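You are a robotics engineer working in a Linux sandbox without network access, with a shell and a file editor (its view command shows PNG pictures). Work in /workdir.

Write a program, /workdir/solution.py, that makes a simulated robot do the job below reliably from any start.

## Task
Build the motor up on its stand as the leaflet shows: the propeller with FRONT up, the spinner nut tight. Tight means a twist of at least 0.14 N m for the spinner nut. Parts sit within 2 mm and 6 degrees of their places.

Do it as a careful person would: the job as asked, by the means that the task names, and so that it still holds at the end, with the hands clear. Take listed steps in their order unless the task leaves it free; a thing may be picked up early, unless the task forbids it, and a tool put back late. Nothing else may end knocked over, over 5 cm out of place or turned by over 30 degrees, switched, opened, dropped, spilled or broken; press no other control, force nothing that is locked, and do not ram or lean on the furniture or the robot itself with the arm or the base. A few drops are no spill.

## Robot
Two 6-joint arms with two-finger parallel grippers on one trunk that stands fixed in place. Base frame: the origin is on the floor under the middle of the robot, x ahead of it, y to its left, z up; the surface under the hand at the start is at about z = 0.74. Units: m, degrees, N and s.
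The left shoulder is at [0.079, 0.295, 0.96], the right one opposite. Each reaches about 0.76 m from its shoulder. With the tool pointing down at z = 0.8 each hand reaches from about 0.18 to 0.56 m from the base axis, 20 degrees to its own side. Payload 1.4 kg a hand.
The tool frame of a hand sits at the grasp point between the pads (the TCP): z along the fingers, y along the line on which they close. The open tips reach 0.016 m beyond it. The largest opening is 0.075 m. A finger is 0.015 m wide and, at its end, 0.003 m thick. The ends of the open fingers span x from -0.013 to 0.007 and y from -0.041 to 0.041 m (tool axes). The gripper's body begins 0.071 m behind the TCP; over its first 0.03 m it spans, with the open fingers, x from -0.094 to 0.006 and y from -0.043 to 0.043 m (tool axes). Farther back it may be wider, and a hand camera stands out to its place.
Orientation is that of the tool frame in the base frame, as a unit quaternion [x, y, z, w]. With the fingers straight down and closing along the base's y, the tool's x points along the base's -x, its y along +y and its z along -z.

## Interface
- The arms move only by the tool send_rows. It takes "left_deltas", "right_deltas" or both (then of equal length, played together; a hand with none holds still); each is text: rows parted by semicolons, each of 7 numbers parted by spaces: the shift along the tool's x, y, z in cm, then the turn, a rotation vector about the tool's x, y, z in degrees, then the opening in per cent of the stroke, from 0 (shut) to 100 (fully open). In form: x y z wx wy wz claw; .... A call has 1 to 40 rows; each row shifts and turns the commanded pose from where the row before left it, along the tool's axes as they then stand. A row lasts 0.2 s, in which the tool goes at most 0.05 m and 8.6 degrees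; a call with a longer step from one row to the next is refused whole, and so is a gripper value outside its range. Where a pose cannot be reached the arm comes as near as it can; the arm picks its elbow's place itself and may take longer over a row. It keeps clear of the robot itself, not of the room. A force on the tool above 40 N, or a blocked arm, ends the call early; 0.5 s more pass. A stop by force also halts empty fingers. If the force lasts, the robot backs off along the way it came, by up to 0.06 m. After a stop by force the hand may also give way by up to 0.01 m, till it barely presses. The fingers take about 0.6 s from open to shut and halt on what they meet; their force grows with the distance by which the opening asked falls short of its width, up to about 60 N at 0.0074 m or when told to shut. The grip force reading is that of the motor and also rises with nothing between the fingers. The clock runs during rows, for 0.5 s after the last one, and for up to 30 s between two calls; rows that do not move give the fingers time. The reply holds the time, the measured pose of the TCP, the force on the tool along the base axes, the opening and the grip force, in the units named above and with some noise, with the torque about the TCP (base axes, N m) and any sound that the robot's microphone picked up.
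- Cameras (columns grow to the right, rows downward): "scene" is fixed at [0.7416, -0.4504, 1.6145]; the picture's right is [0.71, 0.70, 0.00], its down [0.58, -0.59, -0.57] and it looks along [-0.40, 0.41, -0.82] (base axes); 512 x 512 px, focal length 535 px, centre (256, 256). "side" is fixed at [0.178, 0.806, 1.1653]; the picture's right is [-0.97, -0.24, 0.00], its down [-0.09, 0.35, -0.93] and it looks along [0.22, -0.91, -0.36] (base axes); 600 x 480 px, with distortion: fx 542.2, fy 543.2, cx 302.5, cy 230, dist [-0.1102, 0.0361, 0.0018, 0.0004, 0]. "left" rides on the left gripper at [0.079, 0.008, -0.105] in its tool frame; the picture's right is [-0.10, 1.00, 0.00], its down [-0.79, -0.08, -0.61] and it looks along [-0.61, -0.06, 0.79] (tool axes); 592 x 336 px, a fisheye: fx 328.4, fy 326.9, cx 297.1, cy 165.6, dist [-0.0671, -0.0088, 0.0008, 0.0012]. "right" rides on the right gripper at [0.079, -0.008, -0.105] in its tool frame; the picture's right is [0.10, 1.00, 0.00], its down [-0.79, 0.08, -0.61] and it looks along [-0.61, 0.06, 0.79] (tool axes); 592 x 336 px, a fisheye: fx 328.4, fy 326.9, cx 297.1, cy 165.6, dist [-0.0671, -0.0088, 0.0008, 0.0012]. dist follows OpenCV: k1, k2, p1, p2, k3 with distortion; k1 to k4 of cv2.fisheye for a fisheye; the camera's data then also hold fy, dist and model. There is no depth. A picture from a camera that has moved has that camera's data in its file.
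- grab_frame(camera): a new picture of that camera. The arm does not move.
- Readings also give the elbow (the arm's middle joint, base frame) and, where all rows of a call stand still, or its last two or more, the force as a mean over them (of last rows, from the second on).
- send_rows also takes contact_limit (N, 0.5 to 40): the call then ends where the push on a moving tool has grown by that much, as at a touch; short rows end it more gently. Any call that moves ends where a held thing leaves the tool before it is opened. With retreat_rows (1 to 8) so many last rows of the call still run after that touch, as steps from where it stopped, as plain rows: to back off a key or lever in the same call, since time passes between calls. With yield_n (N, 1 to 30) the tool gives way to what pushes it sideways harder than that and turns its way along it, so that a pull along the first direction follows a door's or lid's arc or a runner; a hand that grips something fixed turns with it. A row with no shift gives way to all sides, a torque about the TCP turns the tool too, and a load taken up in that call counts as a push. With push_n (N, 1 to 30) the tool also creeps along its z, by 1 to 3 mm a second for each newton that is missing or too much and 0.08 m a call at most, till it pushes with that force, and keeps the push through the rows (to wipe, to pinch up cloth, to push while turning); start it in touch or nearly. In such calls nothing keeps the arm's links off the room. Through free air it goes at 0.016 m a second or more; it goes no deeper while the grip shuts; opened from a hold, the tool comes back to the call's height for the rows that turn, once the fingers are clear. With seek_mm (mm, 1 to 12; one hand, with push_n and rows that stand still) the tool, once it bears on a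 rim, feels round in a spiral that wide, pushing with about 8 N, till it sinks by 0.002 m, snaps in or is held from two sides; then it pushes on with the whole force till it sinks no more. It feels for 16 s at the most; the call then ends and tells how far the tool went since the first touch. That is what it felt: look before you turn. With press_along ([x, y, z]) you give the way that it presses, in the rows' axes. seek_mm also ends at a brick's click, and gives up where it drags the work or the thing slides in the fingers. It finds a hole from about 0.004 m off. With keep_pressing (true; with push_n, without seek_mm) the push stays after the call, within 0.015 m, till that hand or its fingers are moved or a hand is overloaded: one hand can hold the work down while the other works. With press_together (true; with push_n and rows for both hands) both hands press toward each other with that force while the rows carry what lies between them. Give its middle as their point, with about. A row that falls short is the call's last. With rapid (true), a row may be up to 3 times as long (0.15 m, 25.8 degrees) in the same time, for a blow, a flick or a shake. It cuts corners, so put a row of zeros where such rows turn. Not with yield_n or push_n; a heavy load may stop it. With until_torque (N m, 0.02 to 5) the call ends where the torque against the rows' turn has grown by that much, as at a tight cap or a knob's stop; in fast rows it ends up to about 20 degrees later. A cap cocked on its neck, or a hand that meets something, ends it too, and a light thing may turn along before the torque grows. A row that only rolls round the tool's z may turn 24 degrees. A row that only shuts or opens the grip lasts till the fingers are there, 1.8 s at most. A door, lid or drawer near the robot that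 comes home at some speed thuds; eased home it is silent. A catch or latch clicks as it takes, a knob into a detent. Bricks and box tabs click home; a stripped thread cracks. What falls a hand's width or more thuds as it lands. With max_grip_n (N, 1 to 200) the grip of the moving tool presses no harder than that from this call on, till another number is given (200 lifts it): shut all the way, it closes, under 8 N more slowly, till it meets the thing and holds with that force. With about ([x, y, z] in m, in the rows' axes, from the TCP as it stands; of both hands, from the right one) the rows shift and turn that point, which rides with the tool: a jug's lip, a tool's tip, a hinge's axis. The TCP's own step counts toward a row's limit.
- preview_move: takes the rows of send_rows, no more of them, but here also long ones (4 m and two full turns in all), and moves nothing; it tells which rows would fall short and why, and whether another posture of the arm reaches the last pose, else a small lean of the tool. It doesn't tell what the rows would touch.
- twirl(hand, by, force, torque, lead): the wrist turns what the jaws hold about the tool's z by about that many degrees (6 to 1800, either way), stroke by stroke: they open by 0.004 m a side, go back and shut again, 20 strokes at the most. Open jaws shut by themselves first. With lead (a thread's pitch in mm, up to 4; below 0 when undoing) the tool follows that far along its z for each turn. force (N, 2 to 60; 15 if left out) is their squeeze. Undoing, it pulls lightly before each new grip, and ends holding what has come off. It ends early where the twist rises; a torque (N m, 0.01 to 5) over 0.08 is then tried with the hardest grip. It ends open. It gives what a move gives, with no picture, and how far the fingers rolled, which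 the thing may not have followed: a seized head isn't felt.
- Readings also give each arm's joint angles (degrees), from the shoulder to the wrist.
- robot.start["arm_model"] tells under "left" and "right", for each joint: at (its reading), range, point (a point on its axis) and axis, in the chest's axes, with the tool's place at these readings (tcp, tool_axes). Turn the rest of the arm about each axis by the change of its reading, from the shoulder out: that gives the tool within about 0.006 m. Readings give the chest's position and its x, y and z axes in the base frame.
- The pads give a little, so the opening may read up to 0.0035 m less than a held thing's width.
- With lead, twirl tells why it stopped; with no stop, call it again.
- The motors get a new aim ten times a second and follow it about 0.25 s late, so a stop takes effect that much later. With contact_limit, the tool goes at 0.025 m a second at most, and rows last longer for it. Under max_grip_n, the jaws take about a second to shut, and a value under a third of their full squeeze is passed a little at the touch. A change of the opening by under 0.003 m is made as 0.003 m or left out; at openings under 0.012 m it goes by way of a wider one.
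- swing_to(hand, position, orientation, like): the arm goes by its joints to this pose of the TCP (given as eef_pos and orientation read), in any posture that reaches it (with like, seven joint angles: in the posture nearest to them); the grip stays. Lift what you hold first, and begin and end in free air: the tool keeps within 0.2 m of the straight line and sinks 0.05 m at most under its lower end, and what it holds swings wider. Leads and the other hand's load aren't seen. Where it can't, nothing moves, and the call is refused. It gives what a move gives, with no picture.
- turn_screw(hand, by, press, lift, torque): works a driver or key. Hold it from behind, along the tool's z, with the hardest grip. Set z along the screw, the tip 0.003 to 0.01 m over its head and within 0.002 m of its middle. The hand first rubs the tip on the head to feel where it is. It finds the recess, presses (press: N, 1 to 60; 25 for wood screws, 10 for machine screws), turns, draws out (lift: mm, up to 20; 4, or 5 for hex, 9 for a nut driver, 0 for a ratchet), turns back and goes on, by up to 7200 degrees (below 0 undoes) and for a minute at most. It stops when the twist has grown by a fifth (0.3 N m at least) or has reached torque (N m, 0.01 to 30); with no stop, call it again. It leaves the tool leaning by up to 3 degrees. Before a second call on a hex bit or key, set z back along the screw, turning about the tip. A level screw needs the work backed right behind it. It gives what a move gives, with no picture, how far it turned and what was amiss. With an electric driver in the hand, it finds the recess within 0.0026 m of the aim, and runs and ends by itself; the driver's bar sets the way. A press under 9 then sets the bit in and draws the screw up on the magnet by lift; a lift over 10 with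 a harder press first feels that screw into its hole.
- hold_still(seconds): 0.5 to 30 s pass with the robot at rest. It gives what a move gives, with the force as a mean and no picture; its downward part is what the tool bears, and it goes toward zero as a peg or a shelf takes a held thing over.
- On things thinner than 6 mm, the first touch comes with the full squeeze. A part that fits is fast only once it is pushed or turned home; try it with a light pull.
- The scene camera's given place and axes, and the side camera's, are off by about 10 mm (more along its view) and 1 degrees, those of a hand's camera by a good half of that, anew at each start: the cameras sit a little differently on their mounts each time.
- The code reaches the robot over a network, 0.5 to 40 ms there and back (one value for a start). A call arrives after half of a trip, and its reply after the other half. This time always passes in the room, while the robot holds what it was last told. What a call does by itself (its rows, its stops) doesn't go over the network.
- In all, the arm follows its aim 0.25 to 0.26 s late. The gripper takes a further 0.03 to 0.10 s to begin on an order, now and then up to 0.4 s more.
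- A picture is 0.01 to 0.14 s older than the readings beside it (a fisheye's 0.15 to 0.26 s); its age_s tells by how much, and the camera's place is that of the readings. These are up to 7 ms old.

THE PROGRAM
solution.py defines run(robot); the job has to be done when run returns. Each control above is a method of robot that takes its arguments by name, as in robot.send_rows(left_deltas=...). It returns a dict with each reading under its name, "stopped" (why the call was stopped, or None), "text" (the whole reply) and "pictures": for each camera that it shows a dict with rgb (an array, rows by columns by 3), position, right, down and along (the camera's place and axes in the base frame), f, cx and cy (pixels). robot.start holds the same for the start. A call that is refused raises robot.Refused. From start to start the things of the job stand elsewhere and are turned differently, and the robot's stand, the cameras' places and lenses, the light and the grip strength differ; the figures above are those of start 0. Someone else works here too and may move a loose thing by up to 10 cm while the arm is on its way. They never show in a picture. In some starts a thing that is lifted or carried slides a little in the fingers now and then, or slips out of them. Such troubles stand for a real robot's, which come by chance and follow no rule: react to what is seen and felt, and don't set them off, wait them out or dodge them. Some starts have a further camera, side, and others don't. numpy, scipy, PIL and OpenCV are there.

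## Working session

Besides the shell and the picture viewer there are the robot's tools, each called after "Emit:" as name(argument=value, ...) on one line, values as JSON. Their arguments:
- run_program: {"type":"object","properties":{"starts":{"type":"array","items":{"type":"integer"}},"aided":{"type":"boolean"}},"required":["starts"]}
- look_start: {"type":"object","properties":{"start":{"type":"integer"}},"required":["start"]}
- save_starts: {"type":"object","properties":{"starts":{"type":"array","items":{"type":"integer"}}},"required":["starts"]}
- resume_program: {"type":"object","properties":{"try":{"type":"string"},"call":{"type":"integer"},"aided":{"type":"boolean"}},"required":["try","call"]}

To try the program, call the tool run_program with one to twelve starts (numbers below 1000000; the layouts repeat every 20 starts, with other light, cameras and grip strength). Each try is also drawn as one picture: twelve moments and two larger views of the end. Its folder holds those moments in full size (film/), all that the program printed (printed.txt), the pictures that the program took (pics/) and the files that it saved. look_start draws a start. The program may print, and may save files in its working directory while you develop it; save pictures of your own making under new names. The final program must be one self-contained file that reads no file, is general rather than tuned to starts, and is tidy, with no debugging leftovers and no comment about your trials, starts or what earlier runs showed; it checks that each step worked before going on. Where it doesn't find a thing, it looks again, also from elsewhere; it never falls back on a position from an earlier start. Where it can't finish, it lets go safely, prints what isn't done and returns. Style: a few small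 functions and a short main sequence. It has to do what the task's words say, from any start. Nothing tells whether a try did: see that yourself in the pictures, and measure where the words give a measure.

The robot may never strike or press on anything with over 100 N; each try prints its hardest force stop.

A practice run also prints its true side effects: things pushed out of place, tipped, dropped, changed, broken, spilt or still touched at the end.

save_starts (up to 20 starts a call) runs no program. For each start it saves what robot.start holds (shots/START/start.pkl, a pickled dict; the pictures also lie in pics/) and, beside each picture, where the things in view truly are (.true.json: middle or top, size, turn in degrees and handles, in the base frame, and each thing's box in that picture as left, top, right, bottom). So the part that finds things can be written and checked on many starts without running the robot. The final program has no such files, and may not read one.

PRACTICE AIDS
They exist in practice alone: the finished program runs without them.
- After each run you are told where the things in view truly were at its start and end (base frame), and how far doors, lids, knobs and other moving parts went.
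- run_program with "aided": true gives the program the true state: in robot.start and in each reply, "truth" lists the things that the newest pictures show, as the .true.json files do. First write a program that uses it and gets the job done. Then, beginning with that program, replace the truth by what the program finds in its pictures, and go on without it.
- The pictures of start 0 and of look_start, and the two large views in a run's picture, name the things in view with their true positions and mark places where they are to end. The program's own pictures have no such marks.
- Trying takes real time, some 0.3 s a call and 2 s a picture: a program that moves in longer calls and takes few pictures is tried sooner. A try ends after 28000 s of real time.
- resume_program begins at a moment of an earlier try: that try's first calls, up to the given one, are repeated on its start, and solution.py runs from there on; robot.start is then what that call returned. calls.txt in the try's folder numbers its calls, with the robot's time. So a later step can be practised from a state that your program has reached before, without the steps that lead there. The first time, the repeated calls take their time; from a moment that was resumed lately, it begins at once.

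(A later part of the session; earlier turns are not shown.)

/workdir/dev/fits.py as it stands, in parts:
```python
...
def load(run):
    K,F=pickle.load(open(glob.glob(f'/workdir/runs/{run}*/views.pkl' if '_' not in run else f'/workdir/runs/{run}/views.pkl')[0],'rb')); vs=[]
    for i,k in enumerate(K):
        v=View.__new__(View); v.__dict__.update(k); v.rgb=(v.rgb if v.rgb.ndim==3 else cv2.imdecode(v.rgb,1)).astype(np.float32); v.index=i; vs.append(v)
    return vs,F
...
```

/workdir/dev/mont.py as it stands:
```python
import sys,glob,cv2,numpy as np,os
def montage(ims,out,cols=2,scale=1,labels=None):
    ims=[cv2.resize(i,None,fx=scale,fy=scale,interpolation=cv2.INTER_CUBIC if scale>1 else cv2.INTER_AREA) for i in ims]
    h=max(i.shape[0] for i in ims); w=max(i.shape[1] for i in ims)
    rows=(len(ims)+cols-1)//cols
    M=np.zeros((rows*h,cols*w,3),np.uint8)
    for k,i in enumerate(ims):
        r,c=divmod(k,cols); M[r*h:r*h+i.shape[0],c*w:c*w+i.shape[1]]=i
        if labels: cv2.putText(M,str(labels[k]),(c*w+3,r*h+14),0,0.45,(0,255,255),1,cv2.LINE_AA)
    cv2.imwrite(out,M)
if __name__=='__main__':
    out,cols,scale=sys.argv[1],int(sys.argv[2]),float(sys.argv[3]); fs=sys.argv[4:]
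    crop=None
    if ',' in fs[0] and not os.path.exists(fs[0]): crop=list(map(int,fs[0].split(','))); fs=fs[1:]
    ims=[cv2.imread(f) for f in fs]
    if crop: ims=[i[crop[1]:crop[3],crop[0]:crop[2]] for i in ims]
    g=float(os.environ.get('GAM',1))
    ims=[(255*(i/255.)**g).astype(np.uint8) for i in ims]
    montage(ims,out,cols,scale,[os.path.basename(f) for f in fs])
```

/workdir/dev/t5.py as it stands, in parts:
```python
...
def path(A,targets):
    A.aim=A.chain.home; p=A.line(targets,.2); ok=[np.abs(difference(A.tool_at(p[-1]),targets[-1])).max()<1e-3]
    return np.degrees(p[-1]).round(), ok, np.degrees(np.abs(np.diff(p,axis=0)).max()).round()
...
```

```bash
cd /workdir && cat src/c_job.py
```

```text
# ---------------------------------------------------------------- the hands

TIP = np.array([0.001, 0.0, 0.016])
TRAVEL_HEIGHT = 0.19
BEAM = (0.195, 0.142)    # front and top of the robot's own crossbeam


def hand(point, pitch, yaw):
    """The tool's pose with the fingertips at a point, pointing down and by pitch degrees toward yaw."""
    turn = Rotation.from_euler('yz', [180 - pitch, yaw], degrees=True).as_matrix()
    return pose(point - turn @ TIP, turn)


def steepest(arm, point, yaw, pitch=0):
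    """The pose at a point with the least pitch that the arm can reach."""
    while pitch < 50 and not arm.reaches(hand(point + UP * 0.01, pitch, yaw)):
        pitch += 5
    return hand(point, pitch, yaw)


def overhead(arm, point):
    return steepest(arm, np.r_[point[:2], TRAVEL_HEIGHT], arm.bearing(point))


def backed(tool, distance):
    return tool @ pose(-UP * distance)


def raised(tool, height):
    """The pose with its fingertips at least that high."""
    return moved(tool, UP * max(0, height - apply(tool, TIP)[2]))


def travel(arm, target):
    """Takes an empty hand to a pose, over the top of everything."""
    arm.move(*(overhead(arm, apply(end, TIP)) for end in (arm.tool, target)), target, speed=0.2)


def hand_points(opening):
    """Points on the fingers, the gripper's body and its camera, in the tool's axes."""
    edge = resampled(np.array([(7, 3, 16), (-6, 3, 16), (-38, 14, -29), (-60, 21, -45), (-98, 25, -57),
                               (-98, 25, -90), (7, 25, -90), (7, 25, -55), (7, 13.5, -25)]) * MM, 6 * MM)
    finger = np.vstack([edge, edge * [1, 0, 1]]) + [0, opening / 2, 0]
    camera = (np.array(list(np.ndindex(3, 3, 3))) * 18 + [70, -18, -135]) * MM
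    return np.vstack([finger, finger * [1, -1, 1], camera])


def clearance(points, posts):
    """How far points keep from the robot's beam and from upright cylinders (x, y, top, radius)."""
    beside = np.linalg.norm(points[:, None, :2] - posts[:, :2], axis=2) - posts[:, 3]
    return min(np.maximum(beside, points[:, 2:] - posts[:, 2]).min(), (points[:, ::2] - BEAM).max(1).min())


# ---------------------------------------------------------------- the bench

class Bench:
    """The arms, the stand's axis and where the loose and the built-in parts were last seen."""

    def __init__(self, robot):
        self.arms = self.left, self.right = Arm(robot, 'left'), Arm(robot, 'right')
        self.loose, self.built, self.pegs = {}, {}, []
        self.axis = self.busy = None

    def park(self, arm, ahead=0.25):
        travel(arm, overhead(arm, arm.shoulder * [1, 1.15, 0] + [ahead, 0, 0]))

    def go_over(self, arm, point):
        """Brings a hand over a point, with the other one out of its way."""
        if self.busy not in (arm, None):
            self.park(self.busy)
        self.busy = arm
        travel(arm, overhead(arm, point))

    def nearest(self, point):
        return sorted(self.arms, key=lambda arm: np.linalg.norm(arm.shoulder - point))

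    def find_grid(self):
        """Lets both arms see the grid, and count its lines from the same one."""
        for arm in self.arms:
            for ahead in (0.25, 0.32, 0.39):
                self.park(arm, ahead)
                if arm.look().on_grid:
                    break
            else:
                raise Trouble('the board is not in sight')
        self.right.base[:2, 3] += np.round((self.left.drift - self.right.drift)[:2] / GRID) * GRID

    def survey(self, shapes, empty=()):
        """Looks over the bench for these things, but not at empty places; from elsewhere while one is missing."""
        views = []
        for shift in ((0, 0), (0.06, 0.07), (-0.05, -0.1)):
            for arm, side in zip(self.arms, (1, -1)):
                arm.opening = 0
                for x, y in np.array([(0.33, 0.1), (0.45, 0.1), (0.46, 0.34), (0.33, 0.34)]) + shift:
                    with suppress(Trouble):
                        self.go_over(arm, np.array([x, y * side, 0]))
                    views.append(arm.look())
                    views[-1].grippers = [(each.tool, each.width) for each in self.arms]
            found = {}
            for shape in shapes:
                where = find(shape, views, [*found.values(), *self.built.values(), *empty])
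                if where is not None:
                    found[shape] = self.loose[shape] = where
            if len(found) == len(shapes):
                return
        raise Trouble('not found: ' + ', '.join(shape.name for shape in shapes if shape not in found))

    def find_all(self):
        self.survey([STAND] + [step.shape for step in STEPS])
        self.axis = self.loose.pop(STAND)[:3, 3]
        self.pegs = [np.r_[where[:2, 3], PEG] for shape, where in self.loose.items() if shape.rest]

    def posts(self, but=None):
        """What stands in a hand's way, as upright cylinders (x, y, top, radius)."""
        posts = [(*self.axis[:2], 0.008, 0.07), (*self.axis[:2], 0.126, 0.028)]
        posts += [(*peg[:2], 0.02, 0.009) for peg in self.pegs if but is None or not is_near(self.loose[but], peg)]
        for shape, where in {**self.loose, **self.built}.items():
            tops = [(UP * z * MM, r * MM) for piece in shape.pieces for r, z in piece]
            if shape is PROPELLER:
                tops += [((x, 0, shape.height), 0.016) for x in np.linspace(-BLADE, BLADE, 21)]
            posts += [(*apply(where, top), radius) for top, radius in tops if shape is not but]
        return np.array(posts)

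    def inspect(self, arm, point):
        """Two close pictures of a point, from different sides."""
        self.go_over(arm, point)
        arm.opening, views = STROKE, []
        for turn in (-25, 25):
            tool = backed(steepest(arm, point, arm.bearing(point) + turn, 15), 0.06)
            while clearance(apply(tool, hand_points(STROKE)), self.posts()) < 0.03:
                tool = moved(tool, UP * 0.01)
            with suppress(Trouble):
                arm.move(tool)
            views.append(arm.look())
        return views

    def locate(self, shape):
        """Takes a close look at a loose part, and searches anew if it is no longer there."""
        empty = []
        for _ in range(3):
            point = apply(self.loose[shape], UP * shape.top)
            where = pinpoint(shape, self.inspect(self.nearest(point)[0], point), self.loose[shape])
            if where is not None:
                self.loose[shape] = where
                return
            empty.append(self.loose[shape])
            self.survey(list(self.loose), empty)
        raise Trouble('it is not clearly seen')

    def is_seated(self, shape, seat):
        """Whether close pictures show a part on the stand's axis at this height. They also update that axis."""
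        views = self.inspect(self.busy, self.axis + UP * max(seat + shape.top, 0.11))
        where, fit = refine(shape, views, pose(self.axis + UP * seat), (2, 2, 0))
        log_fit('seated', shape, views, where, fit)  #DBG
        log('SEAT', shape.name, (where[:3, 3] - self.axis - UP * seat) * 1e3)  #DBG
        if merit(fit, 2) < 0.3 or abs(where[2, 3] - seat) > 3 * MM:
            return False
        self.built[shape] = with_yaw(shape, views, where)
        self.loose.pop(shape, None)
        self.axis[:2] += (where[:2, 3] - self.axis[:2]) * 0.5
        return True


# ---------------------------------------------------------------- putting parts on

@dataclass(frozen=True)
class Step:
    shape: Shape
    grip: float     # height of the fingertips above the part's foot
    entry: float    # height of its foot as it meets the post or shaft
    seat: float     # and when it is home

    @property
    def opening(self):
        return min(STROKE, 2 * self.shape.radius + 0.024)


STEPS = [Step(shape, *np.array(heights) * MM) for shape, *heights in (
    (STATOR, 6, 84, 58), (BELL, 10, 82, 59), (HUB, 1.5, 125, 89), (BACKPLATE, -2, 125, 97),
    (PROPELLER, 2, 125, 102), (WASHER, -1.5, 125, 113), (NUT, 4.5, 126, 125))]


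@contextmanager
def attempt(shape):
    """Reports a mishap and goes on."""
    try:
        yield
    except Trouble as trouble:
        print(f'With the {shape.name}: {trouble}')
        log('TROUBLE', trouble, true_place(shape))  #DBG


def yaw_on_stand(bench, arm, shape):
    """The blades are to point away from the robot, which leaves both sides free, and lie between the fingers."""
    ahead = yaw_of(bench.axis - (bench.left.shoulder + bench.right.shoulder) / 2)
    if shape is WASHER:
        return ahead + (yaw_of(bench.built[PROPELLER][:3, 0]) - ahead + 90) % 180 - 90
    return ahead if shape is PROPELLER else arm.bearing(bench.axis)


def grips(bench, arm, step):
    """Ways for an arm to take a part, as (its pose, the tool's): in reach, clear of its neighbours, best first."""
    where, posts = bench.loose[step.shape], bench.posts(step.shape)
    height = step.grip if any(is_near(where, peg) for peg in bench.pegs) else max(step.grip, 1.5 * MM)
    points = np.vstack([hand_points(step.opening), hand_points(2 * step.shape.radius)])
    bearing, options = arm.bearing(where[:3, 3]), []
    yaws = bearing + np.arange(-105, 106, 15)
    if step.shape is PROPELLER:
        yaws = yaw_of(where[:3, 0]) + np.array([-180, 0, 180])
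    for pitch in (15, 22, 30, 38, 45):
        above = bench.axis + UP * (step.entry + height + 0.02)
        if arm.reaches(hand(above, pitch, yaw_on_stand(bench, arm, step.shape))):
            for yaw in yaws:
                tool = facing(where, yaw) @ hand(UP * height, pitch, 0)
                room = min(clearance(apply(tool, points), posts), 0.015)
                if room > 0:
                    options.append((pitch + abs(yaw - bearing) / 4 + abs(tool[2, 1]) * 200 - room * 4000, yaw, tool))
    for _, yaw, tool in sorted(options, key=lambda option: option[0]):
        if arm.reaches(tool, moved(tool, UP * 0.04)):
            log('GRIP', step.shape.name, arm.side, np.degrees(np.arccos(-tool[2, 2])), yaw, bearing, 'room', clearance(apply(tool, points), posts))  #DBG
            yield facing(where, yaw), tool


def reach_for(bench, step):
    """Brings an open hand just above a part. Returns the part's pose and the tool's for the grip."""
    point = bench.loose[step.shape][:3, 3]
    for arm in bench.nearest(point):
        for where, tool in grips(bench, arm, step):
            if arm is not bench.busy:
                bench.go_over(arm, point)
            arm.opening = step.opening
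            ready = moved(tool, where[:3, 2] * (step.shape.height + 0.012 - step.grip))
            way = raised(arm.tool, 0.14), raised(ready, 0.14), ready
            if arm.allows(*way, tool):
                arm.move(*way)
                arm.settle(ready)
                return where, tool
    raise Trouble('no hand can get at it')


def pick(bench, step):
    shape = step.shape
    bench.locate(shape)
    if bench.loose[shape][2, 2] < 0.6:
        raise Trouble('it lies on its side')
    expected, tool = reach_for(bench, step)
    arm = bench.busy
    view = arm.look()
    where, fit = refine(shape, [view], expected, (2, 0, 0))
    log_fit('ready', shape, [view], where, fit)  #DBG
    if merit(fit, 1) < 0.25:
        raise Trouble('it has moved')
    if shape is PROPELLER and not shows_front(view, where):
        raise Trouble('FRONT does not show on top')
    bench.loose[shape] = where
    arm.settle(where @ inverse(expected) @ tool, tries=4)
    arm.grip(0, max_grip_n=50)
    if abs(arm.width - 2 * shape.radius) > 4 * MM:
        raise Trouble('the fingers missed it')
    view = arm.look()  #DBG arm.look()
    arm.held = inverse(arm.tool) @ where
    arm.held[1, 3] = 0    # the fingers centre it
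    log_fit('gripped', shape, [view], *refine(shape, [view], arm.part, (0, 0, 0)))  #DBG
    log('held', arm.held[:3, 3] * 1e3, arm.width * 1e3)  #DBG


def carry(arm, goal):
    """Lifts the held part and brings it over a pose."""
    arm.move(moved(arm.tool, UP * 0.03), speed=0.04)
    ends = [moved(end, UP * (0.165 - end[2, 3])) for end in (arm.part, goal)]
    arm.move(*(arm.holding(where) for where in [*ends, moved(goal, UP * 0.04)]))


def check_grip(arm, shape, spread=3):
    """Sees how far the held part has slid in the fingers. Tells whether it is still upright in them."""
    view = arm.look()
    log_fit('assumed', shape, [view], *refine(shape, [view], arm.part, (0, 0, 0)))  #DBG
    where, fit = refine(shape, [view], arm.part, (0, spread, 0))
    log_fit('carried', shape, [view], where, fit)  #DBG
    log('SLID', shape.name, (where - arm.part)[2, 3] * 1e3, arm.width * 1e3)  #DBG
    if fit[0] > 0.25:
        arm.held = inverse(arm.tool) @ where
    return fit[0] > 0.25


def land(arm, goal):
    """Hovers until the shoulder alone would bring the part to its goal, then lowers it by that one joint."""
    def miss():
        offset = (arm.part - goal)[:3, 3]
        return np.linalg.norm(offset - way / way[2] * offset[2])

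    swing = arm.chain.forward(arm.joints)[1][:, 1]
    way = swing[:3] + np.cross(swing[3:], (arm.part - arm.tool)[:3, 3])
    for allowed in np.linspace(0.5, 1.3, 10) * MM:
        arm.settle(arm.holding(moved(goal, way / way[2] * 0.004)))
        if miss() < allowed and arm.look() and miss() < allowed + 0.2 * MM:
            break
    log('land', allowed * 1e3, miss() * 1e3, (inverse(goal) @ arm.part)[:3, 3] * 1e3)  #DBG
    arm.heading = np.eye(6)[1]
    path = arm.aim + np.outer(np.linspace(0, 0.012, 8) / -way[2], arm.heading)
    arm.aim = path[-1]
    arm.send(path + arm.heading * FRICTION)


def works_in(arm, step, goal):
    """Whether the landed part sinks on when it is jiggled; the nut's thread must hold against a light pull."""
    def sunk():
        log('ENTER', step.shape.name, (inverse(goal) @ arm.part)[:3, 3] * 1e3)  #DBG
        return arm.part[2, 3] < max(step.entry - 0.003, step.seat + 0.005)

    if step.shape is NUT:
        sunk()  #DBG
        arm.wiggle(arm.holding(goal), size=1.8, press=2.5)
        sunk()  #DBG
        arm.wiggle(arm.holding(moved(goal, UP * 0.01)), size=1.8)
        return sunk()
    for press in (1.5, 2.5):
        if sunk():
            return True
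        arm.wiggle(arm.holding(goal), size=2, press=press)
    return sunk()


def enter(arm, step, goal):
    """Gets the held part's hole onto the post or shaft, feeling a little short of it and beyond if need be."""
    for ahead in np.array(AHEAD.get(step.shape.name, []) + [-0.5, -0.5, -2.5, 1.5, -4.5, 3.5]) * MM:
        aim = goal @ pose([ahead, 0, 0])
        arm.settle(arm.holding(moved(aim, UP * 0.022)))
        if not check_grip(arm, step.shape):
            raise Trouble('it sits askew in the fingers')
        land(arm, aim)
        if works_in(arm, step, aim):
            return
    raise Trouble('it does not go on')


def release(arm):
    arm.wiggle(arm.tool, size=1)
    arm.held = None
    arm.grip(arm.width + 0.016)
    arm.move(moved(arm.tool, UP * 0.03), speed=0.05)
    arm.move(raised(arm.tool, 0.17))


def put_on(bench, step):
    """Carries the held part to the stand and slides it down to its seat."""
    arm = bench.busy
    seat = facing(pose(bench.axis + UP * step.seat), yaw_on_stand(bench, arm, step.shape))
    entry = moved(seat, UP * (step.entry - step.seat))
    test_drop(arm, step)  #DBG
    carry(arm, entry)
    enter(arm, step, entry)
    for press in (2, 6):
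        arm.wiggle(arm.holding(seat), speed=0.025, size=1.8, press=press)
        log('DOWN', (inverse(seat) @ arm.part)[:3, 3] * 1e3)  #DBG
        if arm.part[2, 3] < step.seat + 0.002:
            break


def put_back(arm, shape, place):
    """Sets what the hand still holds down where it came from."""
    if arm.held is not None and arm.width > 0.003:
        carry(arm, place)
        check_grip(arm, shape, spread=12)
        arm.settle(arm.holding(moved(place, UP * 0.02)), tries=2)
        arm.wiggle(arm.holding(place), speed=0.025, size=1.8, press=1)


def fit_part(bench, step):
    """Gets one part onto the stand, starting over after a mishap."""
    shape = step.shape
    for _ in range(5):
        if shape is STATOR and not bench.is_seated(STAND, 0):
            bench.built.clear()
            bench.find_all()
        with attempt(shape):
            try:
                pick(bench, step)
                put_on(bench, step)
            except Trouble:
                with suppress(Trouble):
                    put_back(bench.busy, shape, bench.loose[shape])
                raise
            finally:
                release(bench.busy)
        if bench.is_seated(shape, step.seat):
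            return
    raise Trouble(f'the {shape.name} could not be seated')


# ---------------------------------------------------------------- tightening the nut

THREAD, NUT_HOME = 1.25 * MM, 0.117
TIGHT = 0.2    # N m as the motors read it, which leaves a margin for their friction


def hold_bell(bench, arm, yaw):
    """Grips the bell from the side, under the blades, since the rotor would turn with the nut."""
    grip = hand(bench.axis + UP * 0.069, 70, yaw)
    away = -unit(grip[:3, 2] * [1, 1, 0])
    arm.opening = STROKE
    travel(arm, hand(bench.axis + away * 0.12 + UP * 0.17, 30, yaw))
    arm.move(hand(bench.axis + away * 0.08 + UP * 0.11, 55, yaw))
    arm.look()
    arm.move(backed(grip, 0.045))
    arm.settle(backed(grip, 0.04))
    view = arm.look()
    where, fit = refine(BELL, [view], pose(bench.axis + UP * STEPS[1].seat), (3, 2, 0))
    log_fit('hold', BELL, [view], where, fit)  #DBG
    arm.settle(moved(grip, (where[:3, 3] - bench.axis) * [1, 1, 0] - away * 0.003), tries=3)
    arm.grip(0, max_grip_n=40)
    if abs(arm.width - 2 * BELL.radius) > 4 * MM:
        raise Trouble('the fingers missed the bell')


def arc(bench, height, yaws):
    """Poses of the hand that turns the nut. It leans back to keep clear of the hand on the bell."""
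    return [facing(pose(bench.axis + UP * height), yaw) @ hand(np.array([0.001, 0, 0.0065]), 40, 0) for yaw in yaws]


def reach_round_nut(bench, arm, height, yaws):
    """Brings the open fingers round the nut and to the beginning of a stroke."""
    start = arc(bench, height, [np.mean(yaws)])[0]
    arm.opening = 0.04
    travel(arm, backed(start, 0.09))
    arm.move(backed(start, 0.03))
    arm.settle(backed(start, 0.025))
    arm.look()
    arm.settle(start, tries=2)
    arm.grip(0.034)
    arm.move(*arc(bench, height, yaws[len(yaws) // 2::-1]))


def stroke(turner, holder, way):
    """Turns the nut along a way until it resists, and lets go. Returns the twist that both hands felt."""
    turner.grip(0, max_grip_n=30)
    if abs(turner.width - 2 * NUT.radius) > 4 * MM:
        raise Trouble('the fingers missed it')
    with suppress(Trouble):
        turner.move(*way, until_torque=0.15)
    holder.read(turner.reply)
    log('TWIST', turner.twist, holder.twist, holder.width * 1e3, turner.width * 1e3, turner.reply['stopped'])  #DBG
    twist = min(turner.twist, (turner.twist - holder.twist) / 2)
    turner.grip(0.034)
    if abs(holder.width - 2 * BELL.radius) > 4 * MM:
        raise Trouble('the bell has slipped from the fingers')
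    return twist


def run_nut_down(bench, turner, holder, yaw):
    """Turns the nut clockwise, stroke by stroke, until it has twice felt tight."""
    height, tight = bench.built[NUT][2, 3] + 0.5 * MM, 0
    yaws = [y for y in yaw + np.arange(40, -41, -10) if turner.reaches(*arc(bench, height + 0.005, [y]))]
    log('YAWS', np.array(yaws))  #DBG
    if len(yaws) < 3:
        raise Trouble('no hand can get at it')
    reach_round_nut(bench, turner, height, yaws)
    for count in range(60):
        if count % 6 == 0:
            turner.look()
            turner.settle(arc(bench, height, yaws)[0], tries=2)
        tight = tight + 1 if stroke(turner, holder, arc(bench, height - 0.002, yaws)) > TIGHT else 0
        if tight == 2:
            return
        height = max(NUT_HOME, height - THREAD * np.ptp(yaws) / 360)
        turner.move(*arc(bench, height, np.linspace(yaw_of(turner.tool[:3, 2]), yaws[0], 9)))
    raise Trouble('it does not get tight')


def withdraw(bench, arm):
    """Lets go of the motor and parks the hand."""
    if np.linalg.norm((arm.tool[:3, 3] - bench.axis)[:2]) < 0.06:
        arm.grip(arm.width + 0.026)
        arm.move(backed(arm.tool, 0.06), speed=0.05)
    arm.move(raised(backed(arm.tool, 0.02), 0.17))
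    bench.park(arm)


def tighten(bench):
    """One hand holds the rotor while the other turns the nut, then pictures must show it home."""
    turner, holder = bench.nearest(bench.axis)
    side = 1 if turner is bench.left else -1
    for _ in range(3):
        blades, tight = yaw_on_stand(bench, holder, WASHER), False
        bench.park(bench.busy)
        with attempt(NUT):
            hold_bell(bench, holder, blades + 90 * side)
            run_nut_down(bench, turner, holder, blades - 85 * side)
            tight = True
        for arm in (turner, holder):
            withdraw(bench, arm)
        bench.busy = turner
        if bench.is_seated(NUT, NUT_HOME) and tight:
            return
        bench.is_seated(PROPELLER, STEPS[4].seat)
    raise Trouble('the spinner nut is not tight')


def run(robot):
    note_truth(robot.start)  #DBG
    bench = Bench(robot)
    try:
        bench.find_grid()
        bench.find_all()
        for step in STEPS:
            fit_part(bench, step)
        tighten(bench)
        print('Done: the motor is built up and its nut is tight.')
    except (Trouble, robot.Refused) as trouble:
        missing = [step.shape.name for step in STEPS if step.shape not in bench.built]
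        print(f'Not done: {trouble}. Parts not fitted: {", ".join(missing) or "none"}. The nut is not tight.')
        log('TROUBLE', trouble)  #DBG
    for arm in bench.arms:
        with suppress(Trouble, robot.Refused):
            bench.park(arm)
    dump()  #DBG
```

```bash
cd /workdir && sed -n 1,400p src_022/c_job.py | sed -n '/^def land/,/^# ---.*tighten/p'; cat src/z_drop.py; ls runs | tail -20; cat dev/sum.sh dev/seg.sh; cat dev/fits.py dev/n2.py
```

```text
def land(arm, goal):
    """Hovers until the shoulder alone would bring the part to its goal, then lowers it by that one joint."""
    def miss():
        offset = (arm.part - goal)[:3, 3]
        return np.linalg.norm(offset - way / way[2] * offset[2])

    swing = arm.chain.forward(arm.joints)[1][:, 1]
    way = swing[:3] + np.cross(swing[3:], (arm.part - arm.tool)[:3, 3])
    for allowed in np.linspace(0.5, 1.3, 10) * MM:
        arm.settle(arm.holding(moved(goal, way / way[2] * 0.004)))
        if miss() < allowed and arm.look() and miss() < allowed + 0.2 * MM:
            break
    log('land', allowed * 1e3, miss() * 1e3, (inverse(goal) @ arm.part)[:3, 3] * 1e3)  #DBG
    arm.heading = np.eye(6)[1]
    path = arm.aim + np.outer(np.linspace(0, 0.012, 8) / -way[2], arm.heading)
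    arm.aim = path[-1]
    arm.send(path + arm.heading * FRICTION)


def enter(arm, step, goal):
    """Gets the held part's hole onto the post or shaft, feeling a little short of it and beyond if need be."""
    for ahead in np.array([-0.5, -0.5, -2.5, 1.5, -4.5, 3.5]) * MM:
        aim = goal @ pose([ahead, 0, 0])
        arm.settle(arm.holding(moved(aim, UP * 0.022)))
        check_grip(arm, step.shape)
        land(arm, aim)
        for press in (1.5, 2.5, None):
            log('ENTER', step.shape.name, (inverse(goal) @ arm.part)[:3, 3] * 1e3)  #DBG
            if arm.part[2, 3] < max(step.entry - 0.003, step.seat + 0.002):
                return
            if press:
                arm.wiggle(arm.holding(aim), size=2, press=press)
    raise Trouble(f'the {step.shape.name} does not go on')


def release(arm):
    arm.wiggle(arm.tool, size=1)
    arm.held = None
    arm.grip(arm.width + 0.016)
    arm.move(moved(arm.tool, UP * 0.03), speed=0.05)
    arm.move(raised(arm.tool, 0.17))


def put_on(bench, step, arm):
    """Carries a held part to the stand, slides it down to its seat and lets go."""
    seat = facing(pose(bench.axis + UP * step.seat), yaw_on_stand(bench, arm, step.shape))
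    entry = moved(seat, UP * (step.entry - step.seat))
    carry(arm, entry)
    enter(arm, step, entry)
    for press in (2, 6):
        arm.wiggle(arm.holding(seat), speed=0.025, size=1.8, press=press)
        log('DOWN', (inverse(seat) @ arm.part)[:3, 3] * 1e3)  #DBG
        if arm.part[2, 3] < step.seat + 0.002:
            break
    release(arm)


def put_back(bench, shape):
    """Frees the busy hand: what it still holds goes back to where it came from."""
    arm = bench.busy
    if arm.held is not None and arm.width > 0.003:
        carry(arm, bench.places[shape])
        arm.settle(arm.holding(moved(bench.places[shape], UP * 0.02)), tries=2)
        check_grip(arm, shape)
        arm.wiggle(arm.holding(bench.places[shape]), speed=0.025, size=1.8, press=1)
    release(arm)


def is_seated(bench, arm, shape, seat):
    """Whether close pictures show the part on the stand at this height. They also update the axis."""
    views = inspect(arm, bench.axis + UP * max(seat + shape.top, 0.11))
    where, fit = refine(shape, views, pose(bench.axis + UP * seat), (2, 2, 0))
    log_fit('seated', shape, views, where, fit)  #DBG
    log('SEAT', shape.name, (where[:3, 3] - bench.axis - UP * seat) * 1e3)  #DBG
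    if merit(fit, 2) < 0.25 or abs(where[2, 3] - seat) > 2.5 * MM:
        return False
    if shape is PROPELLER:
        bench.blades = (blade_yaw(views, where) + 90) % 180 - 90
    bench.axis[:2] += (where[:2, 3] - bench.axis[:2]) * 0.5
    return True


def fit_part(bench, step):
    """Gets one part onto the stand, starting over after a mishap."""
    for _ in range(5):
        try:
            put_on(bench, step, pick(bench, step))
        except Trouble as trouble:
            print(f'With the {step.shape.name}: {trouble}')
            log('TROUBLE', trouble)  #DBG
            bench.busy.look(); log('true', true_place(step.shape))  #DBG
            if 'not found' in str(trouble): raise  #DBG
            put_back(bench, step.shape)
        travel(bench.busy, overhead(bench.busy, bench.axis))
        if is_seated(bench, bench.busy, step.shape, step.seat):
            del bench.places[step.shape]
            return
    raise Trouble(f'the {step.shape.name} is not seated')


# ---------------------------------------------------------------- tightening the nut


AHEAD = {'spinner nut': [4.5]}
DROPPED = set()
def test_drop(arm, step):
    if step.shape in (STATOR, BELL) or step.shape in DROPPED: return
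    DROPPED.add(step.shape)
    arm.move(moved(arm.tool, UP * 0.035), speed=0.04)
    arm.grip(arm.width + 0.012)
    arm.held = None
    arm.look()
    raise Trouble('test drop')
def tighten(bench): pass
_run = run
def run(robot):
    try: _run(robot)
    except Exception:
        dump(); raise
020_start1
021_start1
022_start0
022_start1
022_start10
022_start11
022_start12
022_start14
022_start16
022_start19
022_start2
022_start3
022_start5
022_start7
023_start20
023_start24
023_start28
023_start31
023_start36
023_start39
#!/bin/sh
# sum.sh RUNPREFIX PATTERN
for r in $(ls -dv /workdir/runs/$1*); do echo "== $(basename $r)"; grep -E "$2" $r/log.txt | sed 's/  */ /g; s/np.float64//g; s/true tilt/tt/; s/ tilt \[0. 0.\]//' | cut -c1-${3:-170}; done
#!/bin/sh
# seg.sh RUN FROM TO PATTERN [width]
awk "/$2/{p=1} p{print NR, \$0} /$3/{if(p)exit}" /workdir/runs/$1/log.txt | grep -E "$4" | sed 's/  */ /g; s/np.float64//g; s/true tilt/tt/; s/ tilt \[ *-*0. -*0.\]//; s/spinner nut/nut/; s/ M \[[^]]*\]//; s/\[ /[/g' | cut -c1-${5:-150}
"""python3 dev/fits.py RUN [all|fits|i,j,k] : draw fits or whole views"""
import sys,pickle,glob; sys.path.insert(0,'/workdir/dev')
from dbg import *
from a_vision import *
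SH={s.name:s for s in (STAND,STATOR,BELL,HUB,BACKPLATE,PROPELLER,WASHER,NUT)}
def load(run):
    K,F=pickle.load(open(glob.glob(f'/workdir/runs/{run}*/views.pkl' if '_' not in run else f'/workdir/runs/{run}/views.pkl')[0],'rb')); vs=[]
    for i,k in enumerate(K):
        v=View.__new__(View); v.__dict__.update(k); v.rgb=(v.rgb if v.rgb.ndim==3 else cv2.imdecode(v.rgb,1)).astype(np.float32); v.index=i; vs.append(v)
    return vs,F
if __name__=='__main__':
    vs,F=load(sys.argv[1]); what=sys.argv[2] if len(sys.argv)>2 else 'fits'
    if what[0].isdigit() or what=='all':
        idx=range(len(vs)) if what=='all' else [j for p in what.split(',') for j in (range(int(p.split('-')[0]),min(len(vs),int(p.split('-')[-1])+1)))]
        cols=2 if len(idx)<5 else 3 if len(idx)<13 else 4 if len(idx)<25 else 6
        montage([(255*(vs[i].rgb[::-1,::-1,::-1]/255)**.75).astype(np.uint8) for i in idx],'/workdir/view/a.png',cols,1500/cols/592,[f'{i}{vs[i].side[0]}' for i in idx])
    else:
        ims=[];lab=[]
        for tag,name,idx,w,f in F:
            if what=='fits' or what in tag+' '+name:
                for i in idx[-2:]: ims.append(draw(vs[i],[(SH[name],w)])); lab.append(f'{i} {tag} {f[0]:.2f} {f[1]:.2f}')
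        cols=8 if len(ims)>15 else 5
        montage(ims,'/workdir/view/a.png',cols,5/cols,lab)
import sys,re; sys.path.insert(0,'/workdir/dev')
from fits import *
np.set_printoptions(precision=1,suppress=True,linewidth=200)
NAMES = {'stand': 'motor stand', 'stator': 'wound stator', 'bell': 'motor bell', 'drive hub': 'drive hub', 'backplate': 'spinner backplate', 'propeller': 'large propeller', 'washer': 'propeller washer', 'spinner nut': 'spinner nut'}
def true_at(v,name,near):
    t=v.truth[NAMES[name]]; b=np.array(v.truth['motor board']['centre'][:2])
    p=np.array(t['centre'][:2])-b; p+=np.round((near[:2]-p)/GRID)*GRID
    return np.r_[p,t['foot_top_z'][0]-.752],t['tilt']
if __name__=='__main__':
    R={}
    for r in sorted(glob.glob('/workdir/runs/022_*')):
        vs,F=load(r.split('/')[-1])
        for tag,name,idx,w,f in F:
            if tag=='locate': loc=w
            if tag=='ready': ready=w
            if tag=='gripped':
                v=vs[idx[0]]; tool=v.grippers[0][0]; p,tilt=true_at(v,name,w[:3,3])
                if tilt>3: continue
                y=tool[:3,1]; x=unit(np.cross(y,UP)); A=np.array([x,y])
                R.setdefault(name,[]).append(np.r_[A@(loc[:3,3]-p),A@(ready[:3,3]-p),A@(w[:3,3]-p),(p-tool[:3,3])@y,(w[:3,3]-tool[:3,3])@y]*1e3)
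    for n,a in R.items():
        a=np.array(a); print(n,len(a),'loc xy | ready xy | gripped xy | true held y, fit held y'); print(' mean',a.mean(0)); print(' sd  ',a.std(0)); print(' max ',np.abs(a).max(0))
```

```bash
cd /workdir && dev/sum.sh 023 "FIT seated stand" 200; dev/sum.sh 023 "STOPPED" 220
```

```text
== 023_start20
 FIT seated stand [12, 13] [360.6 -49.8 -0.5] fit [0.76 0.65] ERR [ 0.6 0.2 -0.5] tt 0 yaw -90.0
== 023_start24
 FIT seated stand [12, 13] [360.5 0.4 -0.6] fit [0.77 0.66] ERR [ 0.5 0.4 -0.6] tt 0 yaw -90.0
== 023_start28
 FIT seated stand [12, 13] [360.6 50.4 -0.8] fit [0.81 0.66] ERR [ 0.6 0.4 -0.8] tt 0 yaw -90.0
== 023_start31
 FIT seated stand [12, 13] [460.8 100.5 -0.6] fit [0.78 0.65] ERR [ 0.8 0.5 -0.6] tt 0 yaw -90.0
== 023_start36
 FIT seated stand [12, 13] [360.6 50.4 -0.6] fit [0.81 0.65] ERR [ 0.6 0.4 -0.6] tt 0 yaw -90.0
== 023_start39
 FIT seated stand [12, 13] [410.4 -99.7 -0.2] fit [0.79 0.65] ERR [ 0.4 0.3 -0.2] tt 0 yaw -90.0
 FIT seated stand [19, 20] [ 410.5 -100. -0.8] fit [0.78 0.66] ERR [ 0.5 0. -0.8] tt 0 yaw -90.0
== 023_start20
== 023_start24
STOPPED ['stopped in row 5 (left hand): the force on the tool passed its limit at 40 N (the readings are from after the stop); the commanded pose is now the measured one'] stopped in row 5 (left hand): the force on the t
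STOPPED ['stopped in row 20 (left hand): the held thing left the tool; the commanded pose is now the measured one'] stopped in row 20 (left hand): the held thing left the tool; the commanded pose is now the measured one
== 023_start28
== 023_start31
== 023_start36
STOPPED ['stopped in row 9 (right hand): the held thing left the tool; the commanded pose is now the measured one'] stopped in row 9 (right hand): the held thing left the tool; the commanded pose is now the measured one
STOPPED ['stopped in row 31 (right hand): the force on the tool passed its limit at 40 N (the readings are from after the stop); the commanded pose is now the measured one'] stopped in row 31 (right hand): the force on t
STOPPED ['stopped in row 20 (right hand): the force on the tool passed its limit at 40 N (the readings are from after the stop); the commanded pose is now the measured one'] stopped in row 20 (right hand): the force on t
STOPPED ['stopped in row 20 (right hand): the force on the tool passed its limit at 40 N (the readings are from after the stop); the commanded pose is now the measured one'] stopped in row 20 (right hand): the force on t
STOPPED ['stopped in row 20 (right hand): the force on the tool passed its limit at 40 N (the readings are from after the stop); the commanded pose is now the measured one'] stopped in row 20 (right hand): the force on t
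== 023_start39
STOPPED ['stopped in row 5 (left hand): the held thing left the tool; the commanded pose is now the measured one'] stopped in row 5 (left hand): the held thing left the tool; the commanded pose is now the measured one
STOPPED ['stopped in row 11 (left hand): the arm was blocked; the commanded pose is now the measured one'] stopped in row 11 (left hand): the arm was blocked; the commanded pose is now the measured one
```

```bash
cd /workdir && cat dev/moved.py; OMP_NUM_THREADS=1 python3 dev/moved.py 022 023 2>&1 | cut -c1-200 | head -80
```

```text
import pickle,glob,sys,numpy as np
for r in sorted(sum([glob.glob(f'/workdir/runs/{p}_*/views.pkl') for p in sys.argv[1:]],[])):
    K,F=pickle.load(open(r,'rb')); out=[]
    for a,b in zip(K,K[1:]):
        for n,t in b['truth'].items():
            if n in a['truth']:
                s=a['truth'][n]; d=np.subtract(t['centre'],s['centre'])
                if np.hypot(*d[:2])>.012 and abs(d[2])<.015 and t['foot_top_z'][0]<.77 and s['foot_top_z'][0]<.77 and s.get('tilt',0)<20:
                    tool=b['grippers'][0][0][:3,3]
                    out.append(f"{n} {np.hypot(*d[:2])*100:.0f}cm dz{d[2]*1e3:.0f} tilt{t.get('tilt')} t={b['t']:.0f}")
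    print(r.split('/')[-2],out)
022_start0 []
022_start1 []
022_start10 ['motor stand 4cm dz0 tilt0 t=638']
022_start11 ['motor bell 8cm dz0 tilt0 t=154']
022_start12 []
022_start14 ['motor bell 6cm dz0 tilt0 t=124']
022_start16 []
022_start19 []
022_start2 []
022_start3 []
022_start5 []
022_start7 []
023_start20 []
023_start24 ['drive hub 3cm dz-12 tilt180 t=231']
023_start28 ['drive hub 4cm dz-12 tilt180 t=236']
023_start31 ['motor bell 6cm dz1 tilt2 t=149', 'motor bell 3cm dz-1 tilt0 t=152']
023_start36 ['propeller washer 3cm dz-13 tilt180 t=573']
023_start39 ['wound stator 6cm dz0 tilt0 t=88']
```

```bash
cd /workdir && cat > dev/m2.py <<'E'
import pickle,glob,sys,numpy as np
# first truth vs. truth at first close look, for each part
for r in sorted(sum([glob.glob(f'/workdir/runs/{p}_*/views.pkl') for p in sys.argv[1:]],[])):
    K,F=pickle.load(open(r,'rb')); out=[]
    for n in ('wound stator','motor bell','spinner nut'):
        seq=[(k['t'],k['truth'][n]) for k in K if n in k['truth']]
        last=seq[0][1]
        for t,s in seq:
            if s['foot_top_z'][0]>.77: break
            if np.hypot(*np.subtract(s['centre'],last['centre'])[:2])>.01:
                out.append(f"{n[-6:]} t={t:.0f} {np.round(last['centre'][:2],3)}->{np.round(s['centre'][:2],3)} z{s['foot_top_z'][0]:.3f} tilt{s['tilt']}")
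            last=s
    print(r.split('/')[-2],np.round(K[-1]['truth']['motor board']['centre'][:2],3),out)
E
OMP_NUM_THREADS=1 python3 dev/m2.py 018 019 020 021 022 023 | cut -c1-300; cat runs/023_start36/printed.txt | head -30; ls runs/023_start36 runs/023_start36/film
```

```text
018_start0 [ 0.358 -0.065] []
018_start1 [ 0.458 -0.065] []
018_start10 [0.358 0.085] []
018_start11 [0.458 0.085] []
018_start2 [ 0.358 -0.065] []
018_start3 [ 0.408 -0.065] []
018_start4 [ 0.358 -0.015] []
018_start5 [ 0.358 -0.065] []
018_start6 [ 0.358 -0.015] []
018_start7 [ 0.358 -0.115] []
018_start8 [0.358 0.035] []
018_start9 [ 0.408 -0.065] []
019_start0 [ 0.358 -0.065] ['er nut t=420 [0.443 0.265]->[0.361 0.288] z0.752 tilt0']
019_start1 [ 0.458 -0.065] []
019_start11 [0.458 0.085] ['stator t=67 [0.587 0.383]->[0.583 0.45 ] z0.752 tilt0']
020_start1 [ 0.458 -0.065] []
021_start1 [ 0.458 -0.065] []
022_start0 [ 0.358 -0.065] []
022_start1 [ 0.458 -0.065] []
022_start10 [0.358 0.085] []
022_start11 [0.459 0.085] ['r bell t=154 [0.552 0.266]->[0.598 0.205] z0.752 tilt0']
022_start12 [ 0.358 -0.065] []
022_start14 [ 0.358 -0.015] ['r bell t=124 [0.341 0.274]->[0.295 0.23 ] z0.752 tilt0']
022_start16 [0.358 0.035] []
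022_start19 [ 0.408 -0.115] []
022_start2 [ 0.358 -0.065] []
022_start3 [ 0.408 -0.065] []
022_start5 [ 0.358 -0.065] []
022_start7 [ 0.357 -0.117] []
023_start20 [ 0.358 -0.065] []
023_start24 [ 0.358 -0.015] []
023_start28 [0.358 0.035] []
023_start31 [0.458 0.085] ['r bell t=149 [0.552 0.266]->[0.566 0.203] z0.752 tilt2', 'r bell t=152 [0.566 0.203]->[0.572 0.176] z0.752 tilt0']
023_start36 [0.358 0.035] ['er nut t=674 [0.429 0.386]->[0.418 0.465] z0.732 tilt102']
023_start39 [ 0.408 -0.115] ['stator t=88 [0.375 0.248]->[0.349 0.196] z0.752 tilt0']
With the drive hub: test drop
With the backplate: test drop
With the propeller: test drop
With the washer: test drop
With the washer: stopped in row 9 (right hand): the held thing left the tool; the commanded pose is now the measured one
With the washer: the fingers missed it
With the spinner nut: stopped in row 31 (right hand): the force on the tool passed its limit at 40 N (the readings are from after the stop); the commanded pose is now the measured one
With the spinner nut: stopped in row 20 (right hand): the force on the tool passed its limit at 40 N (the readings are from after the stop); the commanded pose is now the measured one
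With the spinner nut: stopped in row 20 (right hand): the force on the tool passed its limit at 40 N (the readings are from after the stop); the commanded pose is now the measured one
With the spinner nut: it has moved
With the spinner nut: stopped in row 20 (right hand): the force on the tool passed its limit at 40 N (the readings are from after the stop); the commanded pose is now the measured one
Not done: the spinner nut could not be seated. Parts not fitted: spinner nut. The nut is not tight.
runs/023_start36:
calls.txt
film
film.png
log.txt
pics
printed.txt
solution.py
views.pkl

runs/023_start36/film:
00_0s.png
01_22s.png
02_92s.png
03_118s.png
04_173s.png
05_219s.png
06_306s.png
07_381s.png
08_528s.png
09_654s.png
10_852s.png
11_897s.png
```

```bash
cd /workdir && cat dev/dbg.py | head -40; cat > dev/m3.py <<'E'
import sys,glob; sys.path.insert(0,'/workdir/dev')
from fits import *
ims=[];lab=[]
for r in sorted(glob.glob('/workdir/runs/02[23]_*')):
    vs,F=load(r.split('/')[-1]); v=vs[6]
    ims.append((255*(v.rgb[::-1,::-1,::-1]/255)**.75).astype(np.uint8)); lab.append(r.split('start')[-1])
montage(ims,'/workdir/view/a.png',4,1500/4/592,lab)
E
OMP_NUM_THREADS=1 python3 dev/m3.py
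```

```text
import sys; sys.path.insert(0,'/workdir/src')
import numpy as np, cv2
from mont import montage
import a_vision as V
def draw(view, items, size=None, scale=5, about=None):
    """crop with outlines"""
    shape,where=items[0]
    c=view.project(V.apply(where,V.UP*shape.height/2) if about is None else about)
    if size is None:
        size=int(max(20,1.9*shape.radius/np.linalg.norm(view.pose[:3,3]-where[:3,3])*330)); scale=150/size
    A=np.float32([[scale,0,(size-c[0])*scale],[0,scale,(size-c[1])*scale]])
    n=int(2*size*scale)
    im=cv2.warpAffine((255*(view.rgb[...,::-1]/255)**.75).astype(np.uint8),A,(n,n),flags=cv2.INTER_CUBIC)
    for k,(shape,where) in enumerate(items):
        o=V.Outline(shape,view,where)
        for p in view.project(o.points):
            q=A@np.r_[p,1]; cv2.circle(im,(int(q[0]*16),int(q[1]*16)),12,[(0,255,255),(255,0,255),(255,255,0)][k%3],-1,cv2.LINE_AA,4)
    return im[::-1,::-1].copy()
```

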